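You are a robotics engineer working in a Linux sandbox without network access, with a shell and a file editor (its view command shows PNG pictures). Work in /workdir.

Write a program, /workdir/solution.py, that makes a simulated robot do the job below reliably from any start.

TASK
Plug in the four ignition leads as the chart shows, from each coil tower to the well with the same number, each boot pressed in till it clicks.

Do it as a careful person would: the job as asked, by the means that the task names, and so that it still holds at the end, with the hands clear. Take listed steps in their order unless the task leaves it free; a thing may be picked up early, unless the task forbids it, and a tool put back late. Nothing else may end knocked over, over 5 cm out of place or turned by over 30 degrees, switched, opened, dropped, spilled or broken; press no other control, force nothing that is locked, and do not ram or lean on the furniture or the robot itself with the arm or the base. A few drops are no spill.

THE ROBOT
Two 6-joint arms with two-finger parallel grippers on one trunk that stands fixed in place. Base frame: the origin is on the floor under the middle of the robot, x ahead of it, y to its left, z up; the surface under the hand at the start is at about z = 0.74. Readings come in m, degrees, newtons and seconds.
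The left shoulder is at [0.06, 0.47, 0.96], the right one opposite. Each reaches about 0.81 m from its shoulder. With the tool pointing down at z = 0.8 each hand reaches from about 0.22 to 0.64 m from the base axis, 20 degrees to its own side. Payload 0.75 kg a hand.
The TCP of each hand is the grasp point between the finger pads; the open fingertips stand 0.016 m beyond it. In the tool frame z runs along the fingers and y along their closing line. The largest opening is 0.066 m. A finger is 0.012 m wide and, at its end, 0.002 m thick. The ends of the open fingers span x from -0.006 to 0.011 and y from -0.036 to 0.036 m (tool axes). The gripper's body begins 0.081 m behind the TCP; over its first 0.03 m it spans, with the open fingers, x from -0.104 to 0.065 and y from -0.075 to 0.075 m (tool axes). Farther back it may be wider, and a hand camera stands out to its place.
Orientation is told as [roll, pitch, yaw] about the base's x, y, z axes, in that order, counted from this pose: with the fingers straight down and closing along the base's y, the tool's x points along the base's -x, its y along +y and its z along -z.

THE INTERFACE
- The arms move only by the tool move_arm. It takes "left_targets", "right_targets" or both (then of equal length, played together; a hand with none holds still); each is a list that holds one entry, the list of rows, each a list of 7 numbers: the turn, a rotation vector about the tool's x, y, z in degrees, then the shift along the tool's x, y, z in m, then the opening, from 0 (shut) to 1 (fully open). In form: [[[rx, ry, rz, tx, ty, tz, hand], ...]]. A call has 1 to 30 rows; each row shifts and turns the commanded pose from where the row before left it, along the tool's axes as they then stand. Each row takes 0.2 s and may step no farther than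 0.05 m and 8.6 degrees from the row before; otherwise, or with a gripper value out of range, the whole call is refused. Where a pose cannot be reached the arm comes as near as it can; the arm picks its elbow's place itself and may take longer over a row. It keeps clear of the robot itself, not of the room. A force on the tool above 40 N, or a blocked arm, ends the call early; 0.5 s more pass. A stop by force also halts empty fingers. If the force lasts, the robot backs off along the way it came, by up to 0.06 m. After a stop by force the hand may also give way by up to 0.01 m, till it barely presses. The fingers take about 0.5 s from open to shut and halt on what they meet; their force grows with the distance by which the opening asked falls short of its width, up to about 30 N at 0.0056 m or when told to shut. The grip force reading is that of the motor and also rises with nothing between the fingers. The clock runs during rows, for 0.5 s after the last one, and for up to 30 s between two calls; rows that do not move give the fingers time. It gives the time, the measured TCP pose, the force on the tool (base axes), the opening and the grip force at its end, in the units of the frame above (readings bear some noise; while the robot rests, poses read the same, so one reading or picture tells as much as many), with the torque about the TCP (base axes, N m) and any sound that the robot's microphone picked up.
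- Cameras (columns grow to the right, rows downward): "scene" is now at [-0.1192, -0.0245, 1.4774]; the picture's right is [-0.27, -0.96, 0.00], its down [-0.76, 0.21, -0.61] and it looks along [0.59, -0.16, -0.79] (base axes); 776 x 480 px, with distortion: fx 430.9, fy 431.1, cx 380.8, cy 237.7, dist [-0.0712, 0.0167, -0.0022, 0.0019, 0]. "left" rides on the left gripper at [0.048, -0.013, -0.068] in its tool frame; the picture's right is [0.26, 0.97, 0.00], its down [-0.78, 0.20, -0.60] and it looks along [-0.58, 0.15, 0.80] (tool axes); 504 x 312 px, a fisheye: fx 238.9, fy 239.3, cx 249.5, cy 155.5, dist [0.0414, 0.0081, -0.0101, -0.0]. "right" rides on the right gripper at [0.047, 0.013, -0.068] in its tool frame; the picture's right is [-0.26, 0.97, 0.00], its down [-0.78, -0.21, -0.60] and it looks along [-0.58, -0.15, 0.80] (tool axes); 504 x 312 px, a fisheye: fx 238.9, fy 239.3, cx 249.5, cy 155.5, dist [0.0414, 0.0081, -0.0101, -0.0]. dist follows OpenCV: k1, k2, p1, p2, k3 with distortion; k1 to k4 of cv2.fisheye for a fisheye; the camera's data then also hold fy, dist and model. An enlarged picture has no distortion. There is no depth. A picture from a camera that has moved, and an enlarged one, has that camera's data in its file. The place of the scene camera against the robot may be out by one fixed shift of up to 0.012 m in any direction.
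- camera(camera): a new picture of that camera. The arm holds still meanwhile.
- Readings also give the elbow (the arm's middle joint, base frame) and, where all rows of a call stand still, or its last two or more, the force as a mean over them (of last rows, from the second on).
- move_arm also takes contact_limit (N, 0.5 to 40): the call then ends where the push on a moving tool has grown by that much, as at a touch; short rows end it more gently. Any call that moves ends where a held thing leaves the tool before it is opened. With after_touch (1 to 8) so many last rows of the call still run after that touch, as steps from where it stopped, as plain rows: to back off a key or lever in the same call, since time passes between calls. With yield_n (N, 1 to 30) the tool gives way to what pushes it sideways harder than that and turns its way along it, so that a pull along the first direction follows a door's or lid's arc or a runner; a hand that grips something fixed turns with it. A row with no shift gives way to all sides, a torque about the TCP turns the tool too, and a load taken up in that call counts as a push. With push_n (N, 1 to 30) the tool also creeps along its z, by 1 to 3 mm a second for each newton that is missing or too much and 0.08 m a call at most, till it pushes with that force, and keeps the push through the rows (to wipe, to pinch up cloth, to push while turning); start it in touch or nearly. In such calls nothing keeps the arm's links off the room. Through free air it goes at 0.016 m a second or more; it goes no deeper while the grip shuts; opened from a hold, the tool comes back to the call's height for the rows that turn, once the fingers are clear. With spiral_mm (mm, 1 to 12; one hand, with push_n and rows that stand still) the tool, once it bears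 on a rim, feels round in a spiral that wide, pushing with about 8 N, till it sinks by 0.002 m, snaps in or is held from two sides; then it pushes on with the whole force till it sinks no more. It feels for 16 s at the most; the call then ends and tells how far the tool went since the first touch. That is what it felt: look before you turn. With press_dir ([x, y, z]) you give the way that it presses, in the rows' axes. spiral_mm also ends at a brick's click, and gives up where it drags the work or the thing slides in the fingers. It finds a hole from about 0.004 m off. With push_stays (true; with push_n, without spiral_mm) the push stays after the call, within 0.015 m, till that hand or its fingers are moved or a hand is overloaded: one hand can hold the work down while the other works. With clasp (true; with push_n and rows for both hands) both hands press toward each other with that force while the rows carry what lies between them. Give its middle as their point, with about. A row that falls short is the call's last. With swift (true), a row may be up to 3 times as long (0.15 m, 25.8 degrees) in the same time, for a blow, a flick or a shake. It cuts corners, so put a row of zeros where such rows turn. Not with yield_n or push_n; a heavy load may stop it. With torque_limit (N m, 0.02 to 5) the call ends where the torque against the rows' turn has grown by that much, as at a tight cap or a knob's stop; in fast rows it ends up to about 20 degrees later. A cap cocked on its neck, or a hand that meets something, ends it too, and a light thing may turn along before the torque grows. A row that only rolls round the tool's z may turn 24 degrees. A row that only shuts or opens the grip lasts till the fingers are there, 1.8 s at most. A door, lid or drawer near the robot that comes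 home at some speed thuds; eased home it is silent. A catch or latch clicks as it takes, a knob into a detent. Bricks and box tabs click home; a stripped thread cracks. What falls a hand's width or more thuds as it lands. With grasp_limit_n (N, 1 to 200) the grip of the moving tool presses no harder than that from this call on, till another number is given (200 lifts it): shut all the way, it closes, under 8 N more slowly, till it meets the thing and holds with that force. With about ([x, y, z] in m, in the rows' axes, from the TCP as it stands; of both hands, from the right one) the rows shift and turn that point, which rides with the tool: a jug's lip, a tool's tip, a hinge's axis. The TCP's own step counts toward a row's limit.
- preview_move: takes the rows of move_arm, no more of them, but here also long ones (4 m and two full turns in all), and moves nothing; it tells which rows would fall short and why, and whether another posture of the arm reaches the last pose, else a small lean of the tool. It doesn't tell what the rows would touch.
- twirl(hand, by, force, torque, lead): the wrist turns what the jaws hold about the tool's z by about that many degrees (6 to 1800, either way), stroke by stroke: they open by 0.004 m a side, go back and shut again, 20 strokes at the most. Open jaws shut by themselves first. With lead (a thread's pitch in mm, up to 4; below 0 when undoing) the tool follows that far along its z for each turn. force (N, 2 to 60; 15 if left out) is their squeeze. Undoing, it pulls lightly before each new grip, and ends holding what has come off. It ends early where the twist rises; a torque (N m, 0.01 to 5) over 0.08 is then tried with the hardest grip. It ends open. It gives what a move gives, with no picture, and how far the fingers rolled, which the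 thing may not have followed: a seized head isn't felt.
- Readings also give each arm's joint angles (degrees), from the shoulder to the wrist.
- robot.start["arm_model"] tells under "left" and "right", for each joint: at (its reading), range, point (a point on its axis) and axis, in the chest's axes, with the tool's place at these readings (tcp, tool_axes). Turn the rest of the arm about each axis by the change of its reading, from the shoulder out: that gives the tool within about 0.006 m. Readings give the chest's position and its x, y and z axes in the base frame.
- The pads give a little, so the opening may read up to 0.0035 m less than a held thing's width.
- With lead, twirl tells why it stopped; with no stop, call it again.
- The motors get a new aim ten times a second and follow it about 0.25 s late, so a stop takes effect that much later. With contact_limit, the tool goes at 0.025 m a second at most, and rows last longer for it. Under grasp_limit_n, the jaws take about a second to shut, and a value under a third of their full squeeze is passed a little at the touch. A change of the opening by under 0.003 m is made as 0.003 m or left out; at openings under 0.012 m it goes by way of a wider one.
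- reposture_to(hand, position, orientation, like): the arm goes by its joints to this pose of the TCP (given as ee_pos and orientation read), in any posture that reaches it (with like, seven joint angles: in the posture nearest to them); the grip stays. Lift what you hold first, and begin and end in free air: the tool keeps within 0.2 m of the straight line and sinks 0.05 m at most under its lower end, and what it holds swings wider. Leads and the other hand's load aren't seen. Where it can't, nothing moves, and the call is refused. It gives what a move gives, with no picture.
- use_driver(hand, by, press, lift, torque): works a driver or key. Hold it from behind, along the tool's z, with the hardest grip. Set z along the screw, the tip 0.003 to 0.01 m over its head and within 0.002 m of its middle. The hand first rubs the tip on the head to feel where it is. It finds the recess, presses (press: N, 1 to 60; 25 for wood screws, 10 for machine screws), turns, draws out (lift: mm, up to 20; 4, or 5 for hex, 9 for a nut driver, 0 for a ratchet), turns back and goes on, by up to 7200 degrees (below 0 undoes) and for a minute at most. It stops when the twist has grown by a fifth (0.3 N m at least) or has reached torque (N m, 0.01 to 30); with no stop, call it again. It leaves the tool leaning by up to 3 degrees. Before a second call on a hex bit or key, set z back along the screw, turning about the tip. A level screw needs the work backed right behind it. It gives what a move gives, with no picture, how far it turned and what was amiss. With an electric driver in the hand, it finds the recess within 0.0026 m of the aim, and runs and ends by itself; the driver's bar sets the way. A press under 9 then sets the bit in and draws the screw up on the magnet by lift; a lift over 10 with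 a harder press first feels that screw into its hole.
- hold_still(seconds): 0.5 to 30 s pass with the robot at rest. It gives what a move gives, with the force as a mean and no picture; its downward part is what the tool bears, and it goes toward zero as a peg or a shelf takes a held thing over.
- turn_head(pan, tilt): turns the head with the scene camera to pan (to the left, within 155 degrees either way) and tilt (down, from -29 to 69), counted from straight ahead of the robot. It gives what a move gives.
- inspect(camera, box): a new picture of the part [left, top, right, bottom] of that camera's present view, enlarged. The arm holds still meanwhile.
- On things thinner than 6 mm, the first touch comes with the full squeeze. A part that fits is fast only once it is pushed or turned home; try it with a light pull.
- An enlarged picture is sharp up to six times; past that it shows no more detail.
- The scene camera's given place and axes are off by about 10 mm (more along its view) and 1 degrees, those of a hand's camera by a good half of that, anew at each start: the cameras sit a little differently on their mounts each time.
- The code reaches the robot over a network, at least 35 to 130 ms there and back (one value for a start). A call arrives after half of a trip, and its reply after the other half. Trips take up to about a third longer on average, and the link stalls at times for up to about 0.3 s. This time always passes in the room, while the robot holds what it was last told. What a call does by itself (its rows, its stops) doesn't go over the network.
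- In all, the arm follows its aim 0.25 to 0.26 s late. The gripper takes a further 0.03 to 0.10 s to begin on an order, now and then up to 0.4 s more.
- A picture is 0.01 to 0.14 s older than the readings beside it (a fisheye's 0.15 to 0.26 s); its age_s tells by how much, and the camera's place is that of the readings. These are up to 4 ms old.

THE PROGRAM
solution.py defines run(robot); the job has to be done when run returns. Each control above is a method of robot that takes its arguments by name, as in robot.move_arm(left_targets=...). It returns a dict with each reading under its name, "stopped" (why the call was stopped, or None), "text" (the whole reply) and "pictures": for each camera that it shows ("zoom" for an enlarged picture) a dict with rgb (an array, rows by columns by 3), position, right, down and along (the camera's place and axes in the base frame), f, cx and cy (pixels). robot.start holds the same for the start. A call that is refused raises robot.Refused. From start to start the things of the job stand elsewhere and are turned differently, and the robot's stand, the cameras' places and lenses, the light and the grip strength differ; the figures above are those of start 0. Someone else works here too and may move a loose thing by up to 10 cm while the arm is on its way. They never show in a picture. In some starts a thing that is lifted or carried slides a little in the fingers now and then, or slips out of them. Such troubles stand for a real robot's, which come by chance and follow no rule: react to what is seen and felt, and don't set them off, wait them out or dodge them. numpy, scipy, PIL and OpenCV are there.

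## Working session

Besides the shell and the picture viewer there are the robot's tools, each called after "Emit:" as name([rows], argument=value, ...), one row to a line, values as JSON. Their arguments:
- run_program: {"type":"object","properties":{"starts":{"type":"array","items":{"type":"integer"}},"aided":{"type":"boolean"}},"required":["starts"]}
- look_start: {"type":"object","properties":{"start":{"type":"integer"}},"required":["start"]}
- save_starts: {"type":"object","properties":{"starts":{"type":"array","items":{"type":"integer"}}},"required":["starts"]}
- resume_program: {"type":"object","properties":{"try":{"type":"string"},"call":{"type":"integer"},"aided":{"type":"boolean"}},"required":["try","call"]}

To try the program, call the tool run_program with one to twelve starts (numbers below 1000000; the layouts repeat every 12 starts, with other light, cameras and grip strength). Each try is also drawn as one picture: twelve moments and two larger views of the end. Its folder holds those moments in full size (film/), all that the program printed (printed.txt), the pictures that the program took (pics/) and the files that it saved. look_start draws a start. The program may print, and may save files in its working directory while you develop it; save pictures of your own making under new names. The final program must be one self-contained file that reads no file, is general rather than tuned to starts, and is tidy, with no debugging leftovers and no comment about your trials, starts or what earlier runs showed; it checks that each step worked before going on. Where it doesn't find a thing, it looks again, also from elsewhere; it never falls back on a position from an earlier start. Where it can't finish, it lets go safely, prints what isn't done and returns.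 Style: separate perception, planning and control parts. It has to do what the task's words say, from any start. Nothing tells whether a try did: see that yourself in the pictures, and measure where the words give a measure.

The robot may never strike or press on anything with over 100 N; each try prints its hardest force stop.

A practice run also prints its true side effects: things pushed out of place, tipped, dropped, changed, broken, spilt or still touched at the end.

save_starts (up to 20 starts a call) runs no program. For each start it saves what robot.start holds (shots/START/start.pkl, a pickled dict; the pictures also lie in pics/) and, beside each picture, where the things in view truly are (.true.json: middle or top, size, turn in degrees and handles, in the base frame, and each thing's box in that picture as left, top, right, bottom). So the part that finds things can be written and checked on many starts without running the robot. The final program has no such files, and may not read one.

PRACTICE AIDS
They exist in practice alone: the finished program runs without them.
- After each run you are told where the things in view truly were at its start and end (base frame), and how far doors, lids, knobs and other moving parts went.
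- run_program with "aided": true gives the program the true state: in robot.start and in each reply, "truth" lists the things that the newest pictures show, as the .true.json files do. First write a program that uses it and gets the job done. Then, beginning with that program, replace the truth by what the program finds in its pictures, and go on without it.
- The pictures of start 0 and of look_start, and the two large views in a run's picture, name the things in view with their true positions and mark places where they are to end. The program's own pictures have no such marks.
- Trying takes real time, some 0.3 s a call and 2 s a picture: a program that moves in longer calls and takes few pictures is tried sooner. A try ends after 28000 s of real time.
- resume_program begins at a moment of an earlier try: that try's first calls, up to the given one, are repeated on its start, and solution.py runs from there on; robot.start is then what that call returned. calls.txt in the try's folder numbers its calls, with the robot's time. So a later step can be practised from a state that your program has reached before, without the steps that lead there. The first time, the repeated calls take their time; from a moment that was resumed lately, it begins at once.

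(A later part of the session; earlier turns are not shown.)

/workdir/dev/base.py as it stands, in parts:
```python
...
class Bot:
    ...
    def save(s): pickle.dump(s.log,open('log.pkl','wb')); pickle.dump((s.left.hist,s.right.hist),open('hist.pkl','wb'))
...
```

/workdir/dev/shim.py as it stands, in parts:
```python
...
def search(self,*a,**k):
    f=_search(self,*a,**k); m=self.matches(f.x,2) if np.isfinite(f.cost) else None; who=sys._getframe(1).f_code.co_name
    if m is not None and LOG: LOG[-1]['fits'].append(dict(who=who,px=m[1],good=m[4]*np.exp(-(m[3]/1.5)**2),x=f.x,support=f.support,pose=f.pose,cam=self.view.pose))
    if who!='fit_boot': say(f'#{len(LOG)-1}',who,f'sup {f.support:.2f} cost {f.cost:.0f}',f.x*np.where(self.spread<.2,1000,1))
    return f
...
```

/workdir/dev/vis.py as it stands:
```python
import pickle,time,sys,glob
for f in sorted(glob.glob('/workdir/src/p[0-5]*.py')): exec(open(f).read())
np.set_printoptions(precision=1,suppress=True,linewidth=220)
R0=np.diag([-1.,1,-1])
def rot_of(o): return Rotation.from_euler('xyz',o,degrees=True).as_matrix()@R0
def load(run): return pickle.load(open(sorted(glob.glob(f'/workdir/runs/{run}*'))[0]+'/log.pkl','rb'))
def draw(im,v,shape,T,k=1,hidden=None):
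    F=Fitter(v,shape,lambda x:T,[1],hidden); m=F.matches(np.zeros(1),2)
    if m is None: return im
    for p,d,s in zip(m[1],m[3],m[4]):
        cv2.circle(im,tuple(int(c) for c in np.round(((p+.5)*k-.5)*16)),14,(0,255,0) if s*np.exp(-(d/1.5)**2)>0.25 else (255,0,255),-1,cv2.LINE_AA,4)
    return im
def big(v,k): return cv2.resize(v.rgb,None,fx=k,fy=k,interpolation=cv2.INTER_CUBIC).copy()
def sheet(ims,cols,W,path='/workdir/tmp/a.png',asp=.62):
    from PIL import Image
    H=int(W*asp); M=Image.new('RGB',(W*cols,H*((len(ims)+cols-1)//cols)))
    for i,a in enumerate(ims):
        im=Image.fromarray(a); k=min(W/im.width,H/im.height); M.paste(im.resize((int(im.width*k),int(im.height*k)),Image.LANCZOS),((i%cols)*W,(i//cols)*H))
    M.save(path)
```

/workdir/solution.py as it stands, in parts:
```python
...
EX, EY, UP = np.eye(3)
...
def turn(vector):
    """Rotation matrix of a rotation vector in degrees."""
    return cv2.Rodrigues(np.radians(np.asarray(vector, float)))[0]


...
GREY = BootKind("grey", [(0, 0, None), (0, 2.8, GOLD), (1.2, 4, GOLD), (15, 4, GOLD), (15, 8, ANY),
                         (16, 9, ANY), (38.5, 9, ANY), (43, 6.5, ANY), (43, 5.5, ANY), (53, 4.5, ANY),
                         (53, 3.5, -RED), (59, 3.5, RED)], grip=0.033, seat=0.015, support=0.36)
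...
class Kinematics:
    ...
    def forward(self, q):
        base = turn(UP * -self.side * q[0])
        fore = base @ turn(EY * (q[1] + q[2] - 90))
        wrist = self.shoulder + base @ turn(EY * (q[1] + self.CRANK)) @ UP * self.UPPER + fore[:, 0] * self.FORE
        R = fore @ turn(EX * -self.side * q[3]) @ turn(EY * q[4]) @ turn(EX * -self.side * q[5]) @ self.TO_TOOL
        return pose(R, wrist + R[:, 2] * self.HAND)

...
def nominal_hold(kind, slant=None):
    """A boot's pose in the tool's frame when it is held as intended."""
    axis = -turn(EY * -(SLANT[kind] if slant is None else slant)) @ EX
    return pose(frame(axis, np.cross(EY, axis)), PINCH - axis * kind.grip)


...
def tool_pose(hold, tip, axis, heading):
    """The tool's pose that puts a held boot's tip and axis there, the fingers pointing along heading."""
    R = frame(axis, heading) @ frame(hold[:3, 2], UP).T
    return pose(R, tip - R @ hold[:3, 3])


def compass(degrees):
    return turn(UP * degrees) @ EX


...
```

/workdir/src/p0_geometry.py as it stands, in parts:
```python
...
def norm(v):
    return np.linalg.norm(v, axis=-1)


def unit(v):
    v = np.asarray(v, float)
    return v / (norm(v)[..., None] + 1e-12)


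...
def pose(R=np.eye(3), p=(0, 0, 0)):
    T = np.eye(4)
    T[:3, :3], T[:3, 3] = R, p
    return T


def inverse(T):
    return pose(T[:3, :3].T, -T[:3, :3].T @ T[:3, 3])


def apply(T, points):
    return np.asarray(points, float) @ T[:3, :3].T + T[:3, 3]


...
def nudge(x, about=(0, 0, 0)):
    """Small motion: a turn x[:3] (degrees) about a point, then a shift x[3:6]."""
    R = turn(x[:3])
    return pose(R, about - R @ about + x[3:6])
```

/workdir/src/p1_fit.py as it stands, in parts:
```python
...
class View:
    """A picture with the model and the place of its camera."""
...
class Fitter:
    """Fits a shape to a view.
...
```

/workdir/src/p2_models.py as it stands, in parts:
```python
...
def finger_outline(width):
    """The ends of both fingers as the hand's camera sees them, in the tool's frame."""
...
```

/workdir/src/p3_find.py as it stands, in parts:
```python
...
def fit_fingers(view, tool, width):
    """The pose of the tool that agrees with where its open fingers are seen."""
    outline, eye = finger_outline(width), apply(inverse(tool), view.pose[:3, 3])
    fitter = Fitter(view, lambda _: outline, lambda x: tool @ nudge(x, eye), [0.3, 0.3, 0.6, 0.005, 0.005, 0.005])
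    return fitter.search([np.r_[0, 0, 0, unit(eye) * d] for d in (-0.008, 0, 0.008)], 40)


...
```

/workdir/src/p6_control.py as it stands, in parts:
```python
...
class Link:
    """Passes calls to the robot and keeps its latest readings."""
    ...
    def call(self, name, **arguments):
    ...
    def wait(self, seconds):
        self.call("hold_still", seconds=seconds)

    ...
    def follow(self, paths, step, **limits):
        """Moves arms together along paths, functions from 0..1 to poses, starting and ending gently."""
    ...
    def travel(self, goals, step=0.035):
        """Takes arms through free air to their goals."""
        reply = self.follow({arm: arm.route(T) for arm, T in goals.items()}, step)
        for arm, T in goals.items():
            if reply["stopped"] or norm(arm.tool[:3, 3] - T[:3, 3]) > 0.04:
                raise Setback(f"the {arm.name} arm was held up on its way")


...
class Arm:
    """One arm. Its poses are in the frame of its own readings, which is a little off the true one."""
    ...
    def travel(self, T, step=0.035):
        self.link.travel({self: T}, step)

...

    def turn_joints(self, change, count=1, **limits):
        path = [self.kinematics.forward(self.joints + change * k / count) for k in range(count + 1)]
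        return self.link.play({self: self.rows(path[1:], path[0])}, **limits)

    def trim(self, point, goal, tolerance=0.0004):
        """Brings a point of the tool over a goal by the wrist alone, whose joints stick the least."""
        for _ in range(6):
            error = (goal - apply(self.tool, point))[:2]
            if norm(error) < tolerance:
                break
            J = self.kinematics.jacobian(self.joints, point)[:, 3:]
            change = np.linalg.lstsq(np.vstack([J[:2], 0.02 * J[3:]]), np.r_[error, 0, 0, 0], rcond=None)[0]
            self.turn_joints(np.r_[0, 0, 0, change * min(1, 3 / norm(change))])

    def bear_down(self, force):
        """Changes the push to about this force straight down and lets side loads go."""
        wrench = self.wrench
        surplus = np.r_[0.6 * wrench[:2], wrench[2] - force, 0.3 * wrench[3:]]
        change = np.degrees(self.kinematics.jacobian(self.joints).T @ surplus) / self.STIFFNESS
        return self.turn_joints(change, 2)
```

View /workdir/tmp/a.png

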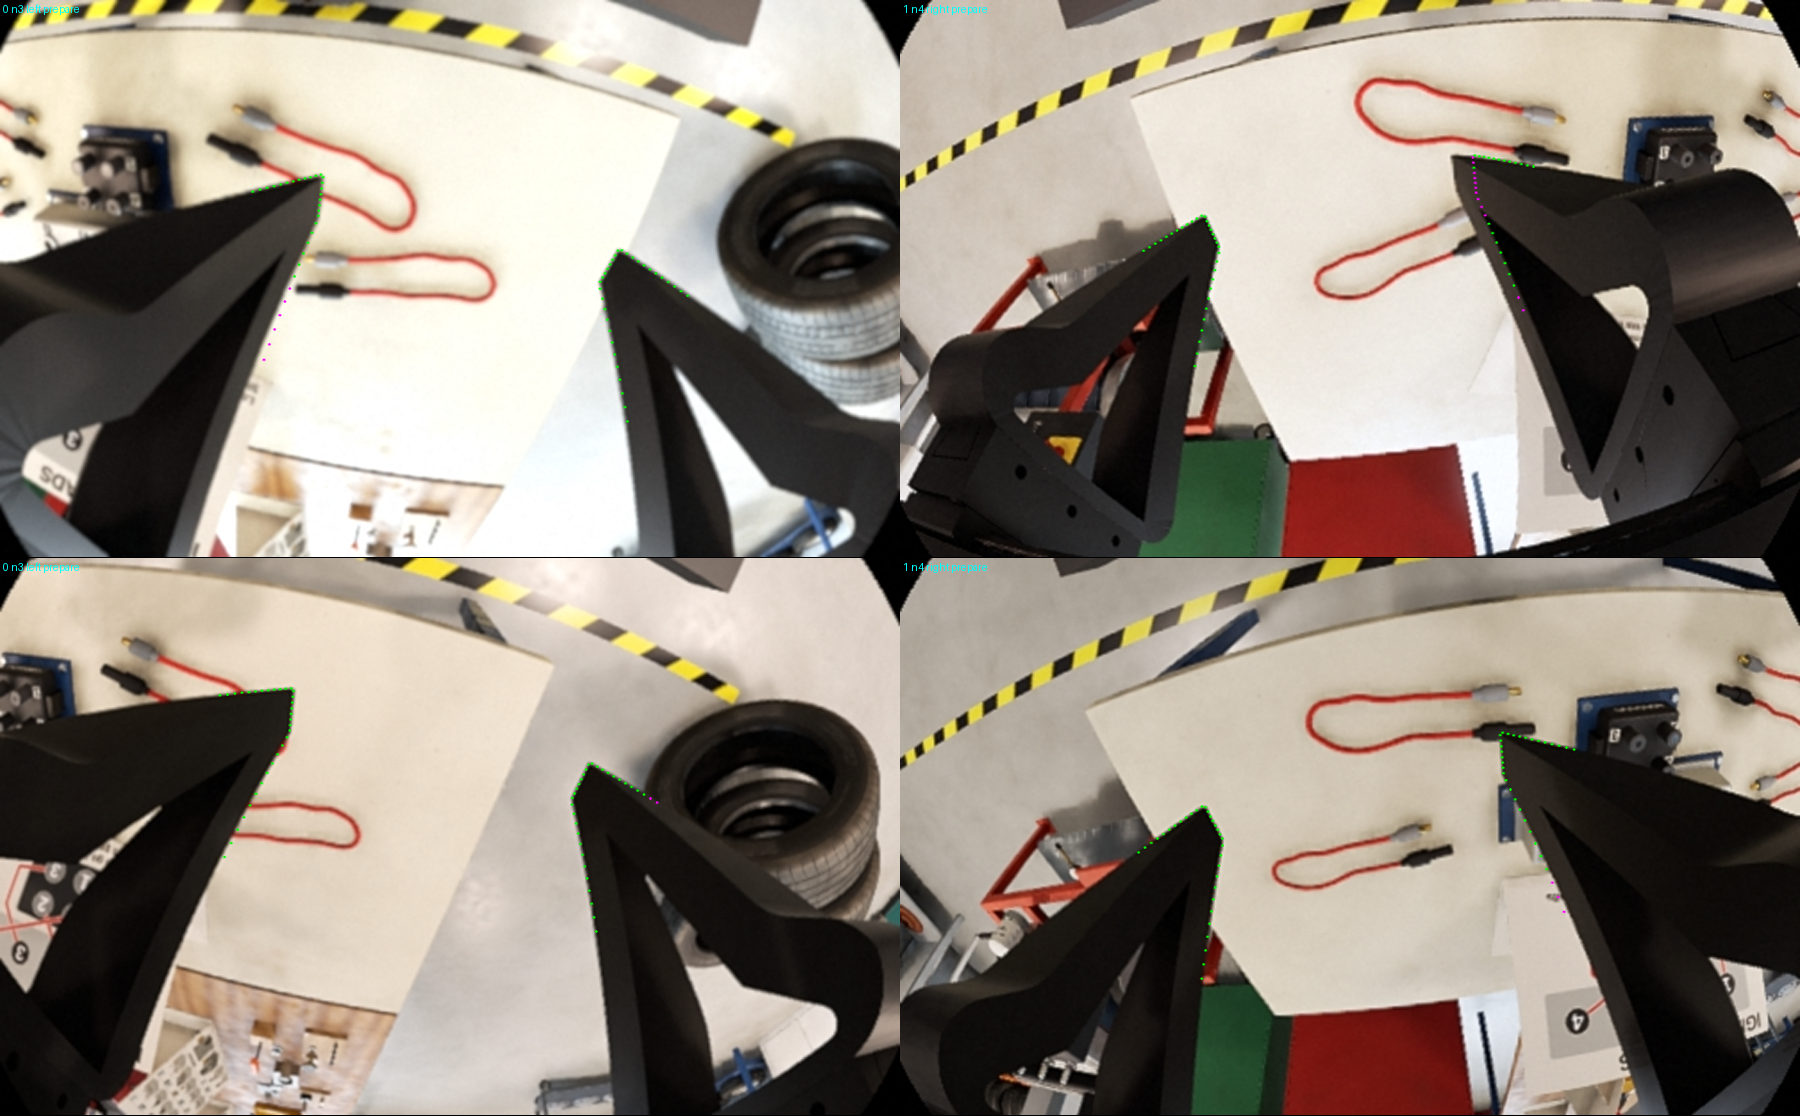

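```bash
cd /workdir && cat > dev/t9.py <<'E'
exec(open('/workdir/dev/vis.py').read())
def new(view,tool,width):
    outline, eye = finger_outline(width), apply(inverse(tool), view.pose[:3, 3])
    fitter = Fitter(view, lambda _: outline, lambda x: tool @ nudge(x, eye), [0.3, 0.3, 0.6, 0.005, 0.005, 0.005])
    return fitter.search([np.r_[0, 0, 0, unit(eye) * d] for d in np.arange(-0.015, 0.016, 0.003)], 50, 12)
ims=[]
for run,ix in [(f'014_start{k}',(4,5)) for k in range(12,24)]+[('019_start9',(0,1)),('019_start2',(0,1))]:
    log=load(run)
    for i in ix:
        e=log[i]; n=e['cam']; l=e['last']; tool=pose(rot_of(l[n+'_orientation']),l[n+'_ee_pos']); v=View(e['pic']); w=l[n+'_gripper_width']
        a=fit_fingers(v,tool,w); b=new(v,tool,w)
        print(run,n,f'{a.support:.2f} {b.support:.2f}',a.x[3:]*1000,b.x[3:]*1000,'DIFF' if norm(a.x[3:]-b.x[3:])>.001 else '')
        if b.support<.7: ims.append(draw(big(v,2),v,lambda _:finger_outline(w),b.pose,2))
sheet(ims,3,640)
E
python3 dev/t9.py
```

```text
014_start12 left 0.65 0.76 [-10.9   1.1   5.8] [-13.1   5.3  12.9] DIFF
014_start12 right 0.80 0.80 [-5.6  3.9 10.7] [-5.6  3.9 10.7] 
014_start13 left 0.82 0.82 [ 2.8 -7.1 -7.2] [ 2.8 -7.1 -7.2] 
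014_start13 right 0.70 0.70 [-4.6  1.4  6. ] [-4.6  1.4  6. ] 
014_start14 left 0.67 0.67 [3.5 3.3 1.9] [3.5 3.3 1.9] 
014_start14 right 0.74 0.74 [-2.4  4.  -7.4] [-2.4  4.  -7.4] 
014_start15 left 0.74 0.74 [-2.5  2.7  3.4] [-2.5  2.7  3.4] 
014_start15 right 0.56 0.56 [1.7 0.2 0.3] [1.7 0.1 0.3] 
014_start16 left 0.83 0.83 [-4.7 -4.1  3.7] [-4.7 -4.1  3.7] 
014_start16 right 0.72 0.72 [-0.2 -0.2 -3.3] [-0.2 -0.2 -3.3] 
014_start17 left 0.73 0.73 [ 4.   4.  -5.1] [ 4.   4.  -5.1] 
014_start17 right 0.80 0.80 [ 7.5  6.1 -8.1] [ 7.5  6.1 -8.1] 
014_start18 left 0.71 0.71 [-4.   1.2  9.6] [-4.   1.2  9.6] 
014_start18 right 0.80 0.80 [-1.   2.8 -5.6] [-1.   2.8 -5.6] 
014_start19 left 0.78 0.78 [-3.9  0.5  1.8] [-3.9  0.5  1.8] 
014_start19 right 0.77 0.77 [4.9 2.3 5.2] [4.9 2.3 5.2] 
014_start20 left 0.75 0.75 [-5.5 -1.6  3.8] [-5.5 -1.6  3.8] 
014_start20 right 0.69 0.69 [0.6 4.8 2.5] [0.6 4.8 2.5] 
014_start21 left 0.73 0.73 [ 4.2  5.3 -3.1] [ 4.2  5.3 -3.1] 
014_start21 right 0.55 0.55 [ 8.7 -2.6 -9.2] [ 8.7 -2.6 -9.2] 
014_start22 left 0.80 0.80 [-4.6  0.2 -3.4] [-4.6  0.2 -3.4] 
014_start22 right 0.59 0.59 [-7.8  0.6 10.1] [-7.8  0.6 10.1] 
014_start23 left 0.82 0.82 [-0.5 -0.4  4.1] [-0.5 -0.4  4.1] 
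014_start23 right 0.68 0.68 [ 3.6 -7.2 -1.3] [ 3.6 -7.2 -1.3] 
019_start9 left 0.74 0.74 [ 0.2  3.6 -5.4] [ 0.2  3.6 -5.4] 
019_start9 right 0.65 0.73 [-1.4  0.4  8.4] [-3.4 -3.8 15.9] DIFF
019_start2 left 0.78 0.78 [ 6.6 -4.5  0.5] [ 6.6 -4.5  0.5] 
019_start2 right 0.78 0.78 [-2.8  1.3 -5.2] [-2.8  1.3 -5.2] 
```

View /workdir/tmp/a.png

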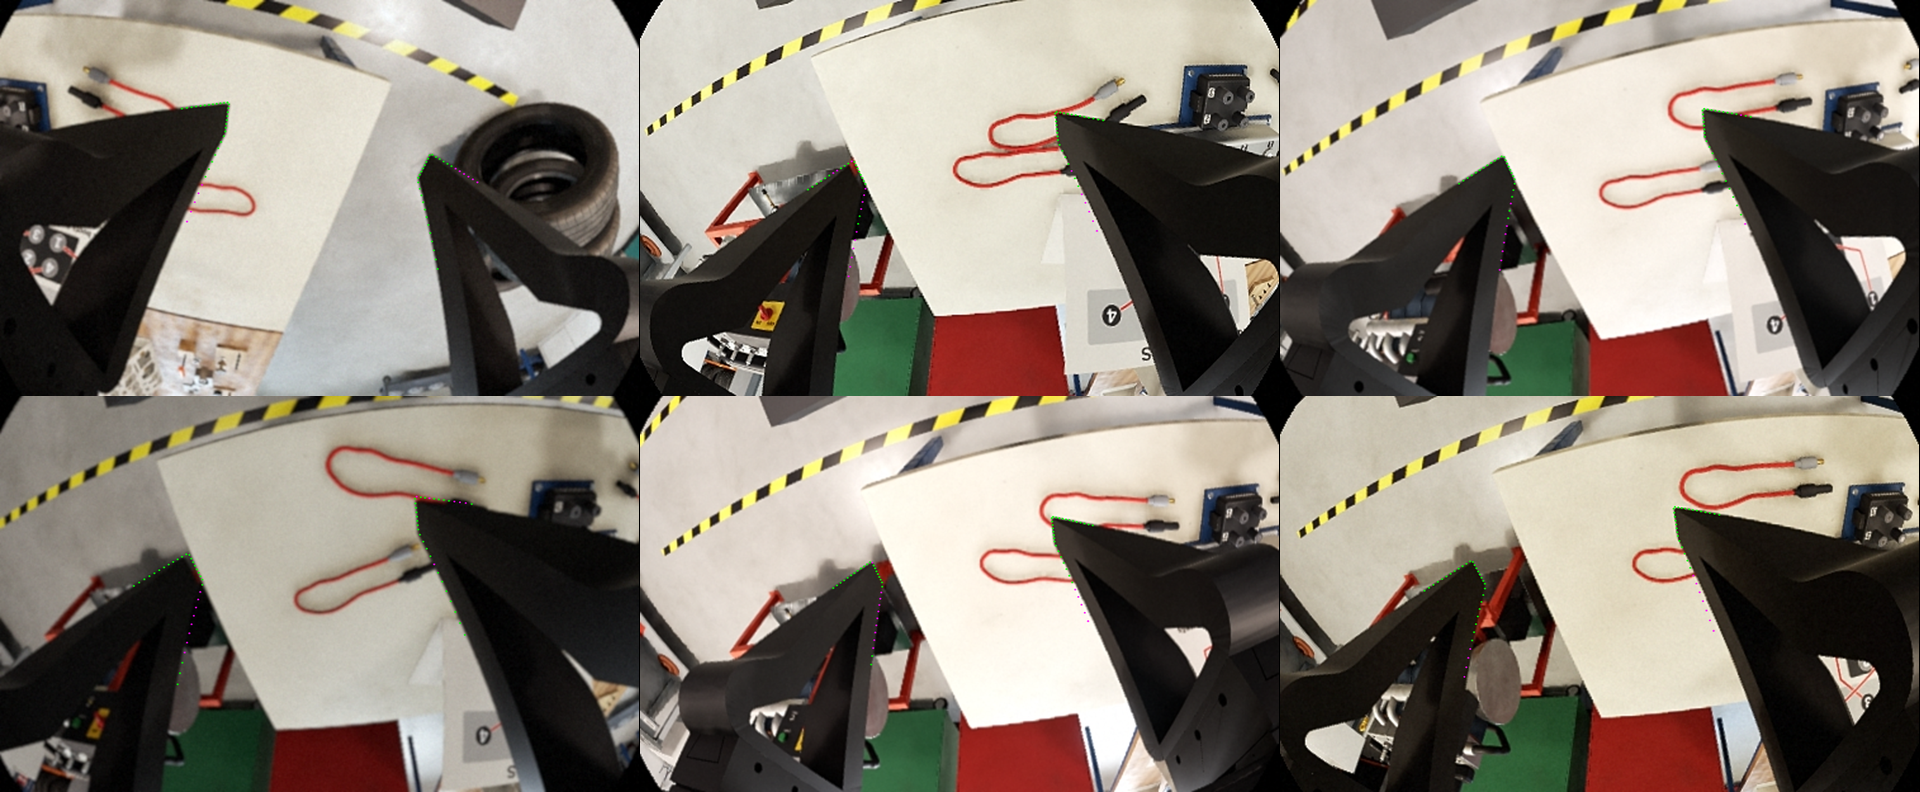

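```bash
cd /workdir && python3 dev/show.py 019_start2 3 640 8 9 10 11 16 17 18 19; python3 - <<'E'
exec(open('/workdir/dev/vis.py').read())
log=load('019_start2')
for j in (10,11,15,16,17,18,19):
    e=log[j]
    print(j,[(t['centre'],t.get('tilt')) for t in e['truth'] if t['name']=='long plug boot' and t['centre'][2]>.78], e['last']['left_orientation'],e['last']['left_joint angles'])
E
```

```text
10 [([0.401, 0.008, 0.883], 14)] [4.8, -74.4, -76.7] [42.1, 26.1, 0.0, 116.3, -43.6, -43.6, 24.5]
11 [([0.402, 0.008, 0.883], 14)] [6.0, -74.9, -77.8] [43.8, 29.4, 0.0, 110.9, -42.5, -41.7, 24.9]
15 [([0.544, -0.02, 0.89], 8)] [0.2, -53.1, -60.2] [40.6, 44.5, 0.0, 64.3, 39.2, 24.8, -48.6]
16 [([0.55, -0.039, 0.866], 6)] [1.5, -54.9, -61.2] [41.7, 49.7, 0.0, 60.4, 42.2, 21.6, -51.6]
17 [([0.564, -0.063, 0.853], 8)] [1.6, -53.6, -61.2] [43.0, 58.6, 0.0, 44.4, 28.9, 27.6, -37.1]
18 [([0.565, -0.068, 0.845], 6)] [1.4, -54.6, -60.6] [43.2, 59.8, 0.0, 44.4, 30.8, 25.5, -38.6]
19 [([0.563, -0.065, 0.817], 1)] [2.2, -53.2, -60.9] [43.3, 61.7, 0.0, 45.6, 30.9, 23.5, -39.5]
```

View /workdir/tmp/a.png

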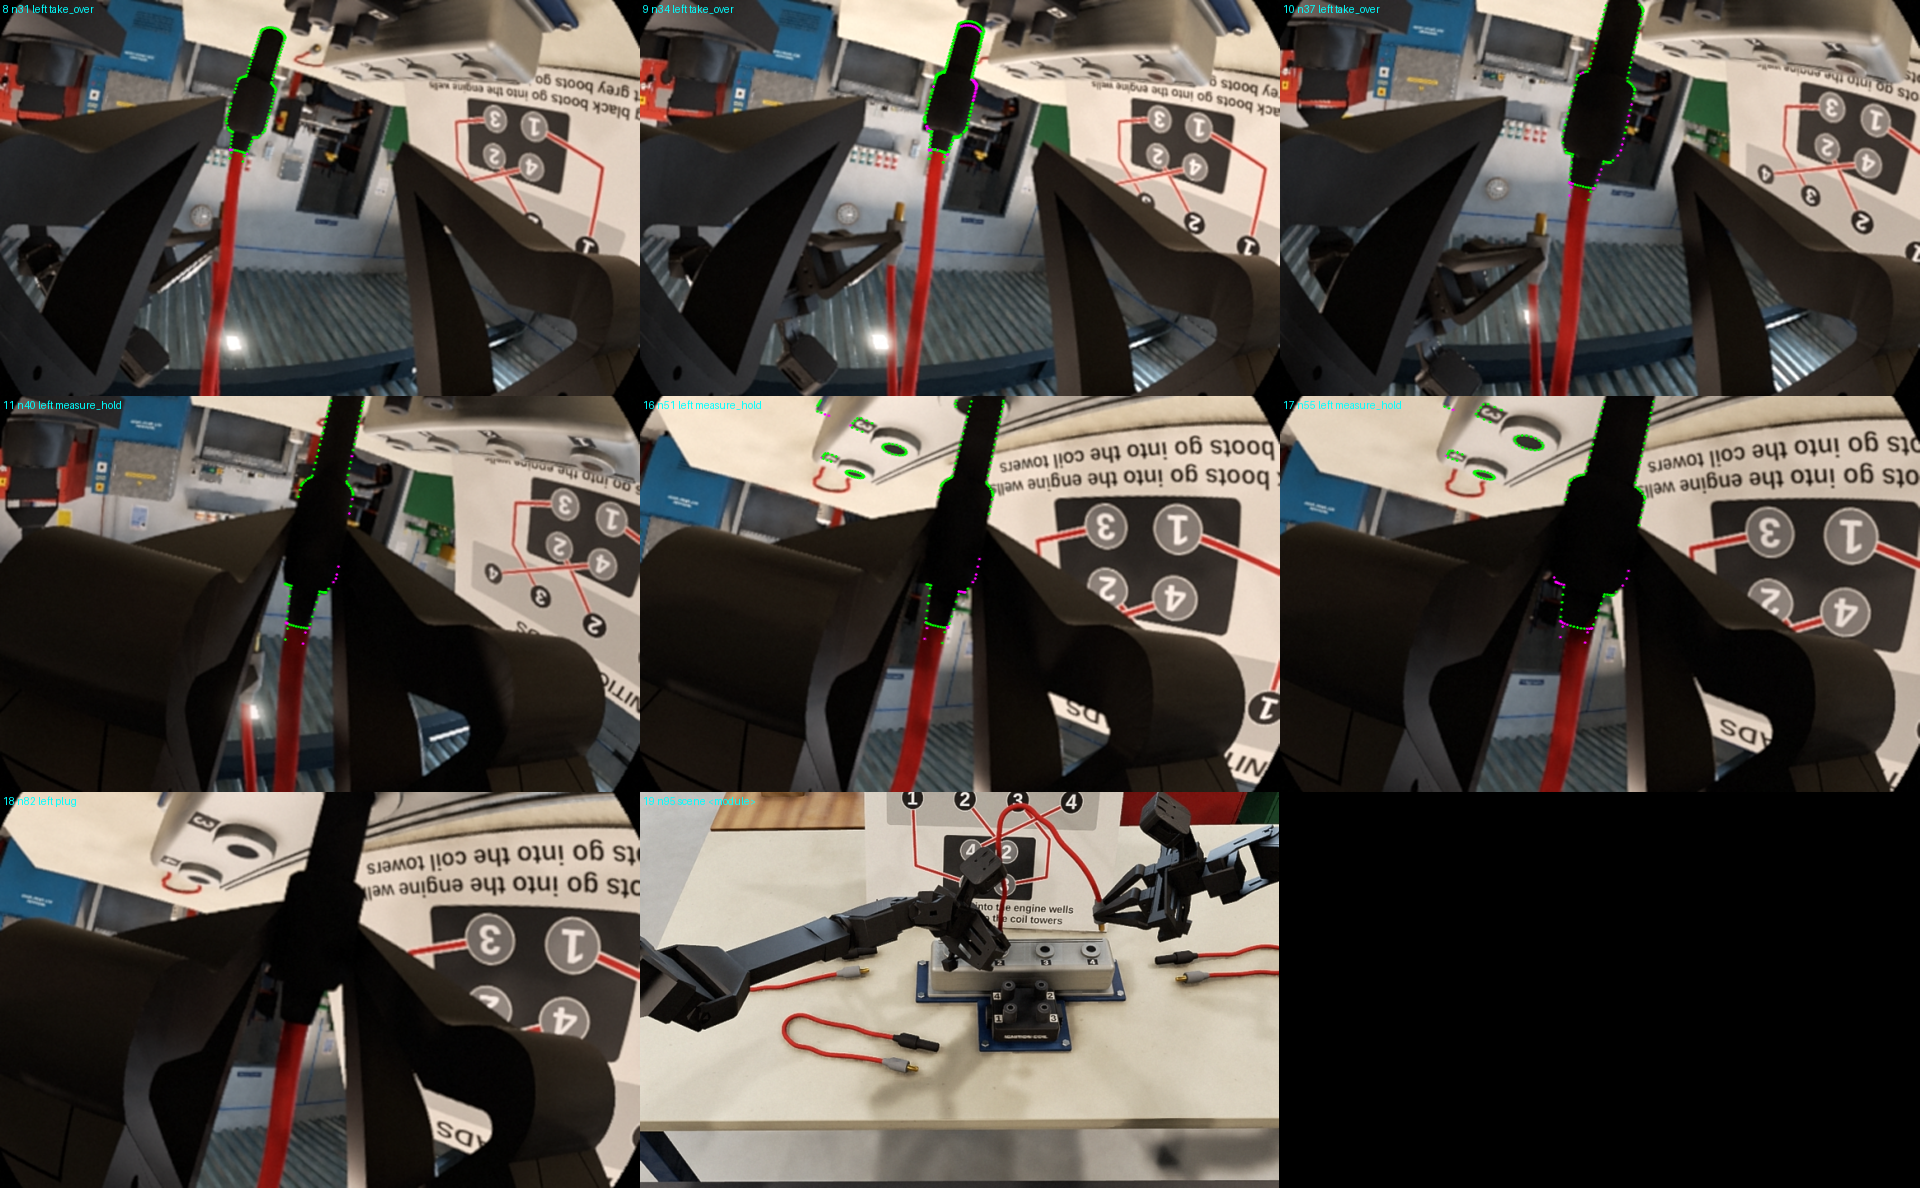

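```bash
cd /workdir && python3 - <<'E'
p='src/p3_find.py'; s=open(p).read()
s=s.replace("return fitter.search([np.r_[0, 0, 0, unit(eye) * d] for d in (-0.008, 0, 0.008)], 40)","return fitter.search([np.r_[0, 0, 0, unit(eye) * d] for d in np.arange(-0.021, 0.022, 0.003)], 50, 12)").replace("[0.3, 0.3, 0.6, 0.005, 0.005, 0.005]","[0.3, 0.3, 0.6, 0.007, 0.005, 0.008]")
open(p,'w').write(s)
p='src/p6_control.py'; s=open(p).read()
a=s.index('    def turn_joints'); b=s.index('    def trim')
s=s[:a]+'''    def turn_joints(self, change):
        start = self.joints
        return self.link.follow({self: lambda share: self.kinematics.forward(start + change * share)}, 0.012)

'''+s[b:]
s=s.replace("self.turn_joints(change, 2)","self.turn_joints(change)")
open(p,'w').write(s)
E
cat > dev/x1.py <<'E'

def run(robot):
    link=Link(robot); arm=Arm(link,-1); arm.opening=0; arm.kind=GREY; arm.hold=nominal_hold(GREY)
    np.set_printoptions(precision=0,suppress=True)
    ims=[]
    for deg,lean in ((72,75),(72,55),(72,35),(72,15),(50,55)):
        h=compass(deg); axis=turn(np.cross(UP,h)*lean)@UP
        try: arm.travel(tool_pose(arm.hold,np.array([0.36,-0.10,1.08])-axis*.033,axis,turn(np.cross(UP,h)*lean)@h))
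        except Setback as e: print(e)
        link.wait(4)
        r=link.call('inspect',camera='scene',box=[230,40,550,300]); ims.append(r['pictures']['zoom']['rgb'])
        b={k['name'][:4]:k for k in r['truth'] if 'boot' in k['name'] and k['centre'][2]>0.78}
        print(deg,lean,arm.joints,(np.array(b['long']['centre'])-b['shor']['centre'])*1000,b['long'].get('tilt'),b['shor'].get('tilt'))
    from PIL import Image
    Image.fromarray(np.hstack([cv2.resize(i,(384,312),interpolation=cv2.INTER_AREA) for i in ims])).save('m.png')
E
cat src/p*.py dev/x1.py > solution.py
```

```text
(no output)
```

Emit:
resume_program(try="019_start9", call=21, aided=true)

```text
start 9: the program crashed; ended at 39 s after 2 calls; force stops 0; side effects: ig lead tower is still touched; picture: runs/020_start9/film.png
truly, at the start (base frame, m): ignition lead middle [0.511, 0.388, 0.745]; long plug boot middle [0.549, 0.268, 0.75], turned 6.0 degrees; short coil boot middle [0.505, 0.27, 0.749], turned 16.0 degrees; ignition lead middle [0.406, 0.285, 0.745]; long plug boot middle [0.387, 0.161, 0.75], turned -21.0 degrees; short coil boot middle [0.348, 0.183, 0.749], turned -11.0 degrees; ignition lead middle [0.351, -0.298, 0.745]; long plug boot middle [0.406, -0.185, 0.75], turned -17.0 degrees; short coil boot middle [0.362, -0.181, 0.749], turned -8.0 degrees; ignition lead middle [0.528, -0.385, 0.745]; long plug boot middle [0.509, -0.26, 0.75], turned 17.0 degrees; short coil boot middle [0.47, -0.283, 0.749], turned 27.0 degrees
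truly, at the end (base frame, m): ignition lead middle [0.511, 0.388, 0.745]; long plug boot middle [0.549, 0.268, 0.75], turned 6.0 degrees; short coil boot middle [0.505, 0.27, 0.749], turned 16.0 degrees; ignition lead middle [0.406, 0.285, 0.745]; long plug boot middle [0.387, 0.161, 0.75], turned -21.0 degrees; short coil boot middle [0.348, 0.183, 0.749], turned -11.0 degrees; ignition lead middle [0.33, -0.307, 0.923]; long plug boot middle [0.386, -0.252, 0.772], turned 179.0 degrees; short coil boot middle [0.352, -0.19, 1.015], turned 168.0 degrees; ignition lead middle [0.528, -0.385, 0.745]; long plug boot middle [0.509, -0.26, 0.75], turned 17.0 degrees; short coil boot middle [0.47, -0.283, 0.749], turned 27.0 degrees
a pose is out of the right arm's reach
Traceback (most recent call last):
  File "solution.py", line 1157, in run
    print(deg,lean,arm.joints,(np.array(b['long']['centre'])-b['shor']['centre'])*1000,b['long'].get('tilt'),b['shor'].get('tilt'))
                                        ~^^^^^^^^
KeyError: 'long'
```

```bash
cd /workdir && python3 - <<'E'
p='dev/x1.py'; s=open(p).read()
s=s.replace("((72,75),(72,55),(72,35),(72,15),(50,55))","((72,55),(72,40),(72,25),(72,10),(95,25))").replace("[0.36,-0.10,1.08]","[0.36,-0.12,1.06]").replace("box=[230,40,550,300]","box=[230,40,590,340]").replace("print(e)","print(e); continue")
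s=s.replace("        print(deg,lean","        if len(b)==2: print(deg,lean")
open(p,'w').write(s)
E
cat src/p*.py dev/x1.py > solution.py
```

```text
(no output)
```

Emit:
resume_program(try="019_start9", call=21, aided=true)

```text
start 9: the program ran to its end; ended at 75 s after 16 calls; force stops 0; side effects: ig lead tower is still touched; picture: runs/021_start9/film.png
truly, at the start (base frame, m): ignition lead middle [0.511, 0.388, 0.745]; long plug boot middle [0.549, 0.268, 0.75], turned 6.0 degrees; short coil boot middle [0.505, 0.27, 0.749], turned 16.0 degrees; ignition lead middle [0.406, 0.285, 0.745]; long plug boot middle [0.387, 0.161, 0.75], turned -21.0 degrees; short coil boot middle [0.348, 0.183, 0.749], turned -11.0 degrees; ignition lead middle [0.351, -0.298, 0.745]; long plug boot middle [0.406, -0.185, 0.75], turned -17.0 degrees; short coil boot middle [0.362, -0.181, 0.749], turned -8.0 degrees; ignition lead middle [0.528, -0.385, 0.745]; long plug boot middle [0.509, -0.26, 0.75], turned 17.0 degrees; short coil boot middle [0.47, -0.283, 0.749], turned 27.0 degrees
truly, at the end (base frame, m): ignition lead middle [0.511, 0.388, 0.745]; long plug boot middle [0.549, 0.268, 0.75], turned 6.0 degrees; short coil boot middle [0.505, 0.27, 0.749], turned 16.0 degrees; ignition lead middle [0.406, 0.285, 0.745]; long plug boot middle [0.387, 0.161, 0.75], turned -21.0 degrees; short coil boot middle [0.348, 0.183, 0.749], turned -11.0 degrees; ignition lead middle [0.308, -0.021, 1.085]; long plug boot middle [0.303, -0.045, 0.929], turned 59.0 degrees; short coil boot middle [0.36, -0.121, 1.063], turned 90.0 degrees; ignition lead middle [0.528, -0.385, 0.745]; long plug boot middle [0.509, -0.26, 0.75], turned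 17.0 degrees; short coil boot middle [0.47, -0.283, 0.749], turned 27.0 degrees
72 55 [ 49.  22.  56.  -0. 101. -22.] [ -12.  109. -207.] 16 58
72 40 [ 47.  12.  75.   6.  80. -26.] [ -16.  106. -174.] 15 45
72 25 [ 44.   2.  91.  16.  61. -33.] [ -23.   93. -136.] 14 29
72 10 [ 40.  -4. 104.  32.  44. -48.] [ -37.   71. -102.] 12 14
95 25 [ 39.   7.  85.  26.  72. -60.] [ -57.   76. -134.] 14 28
```

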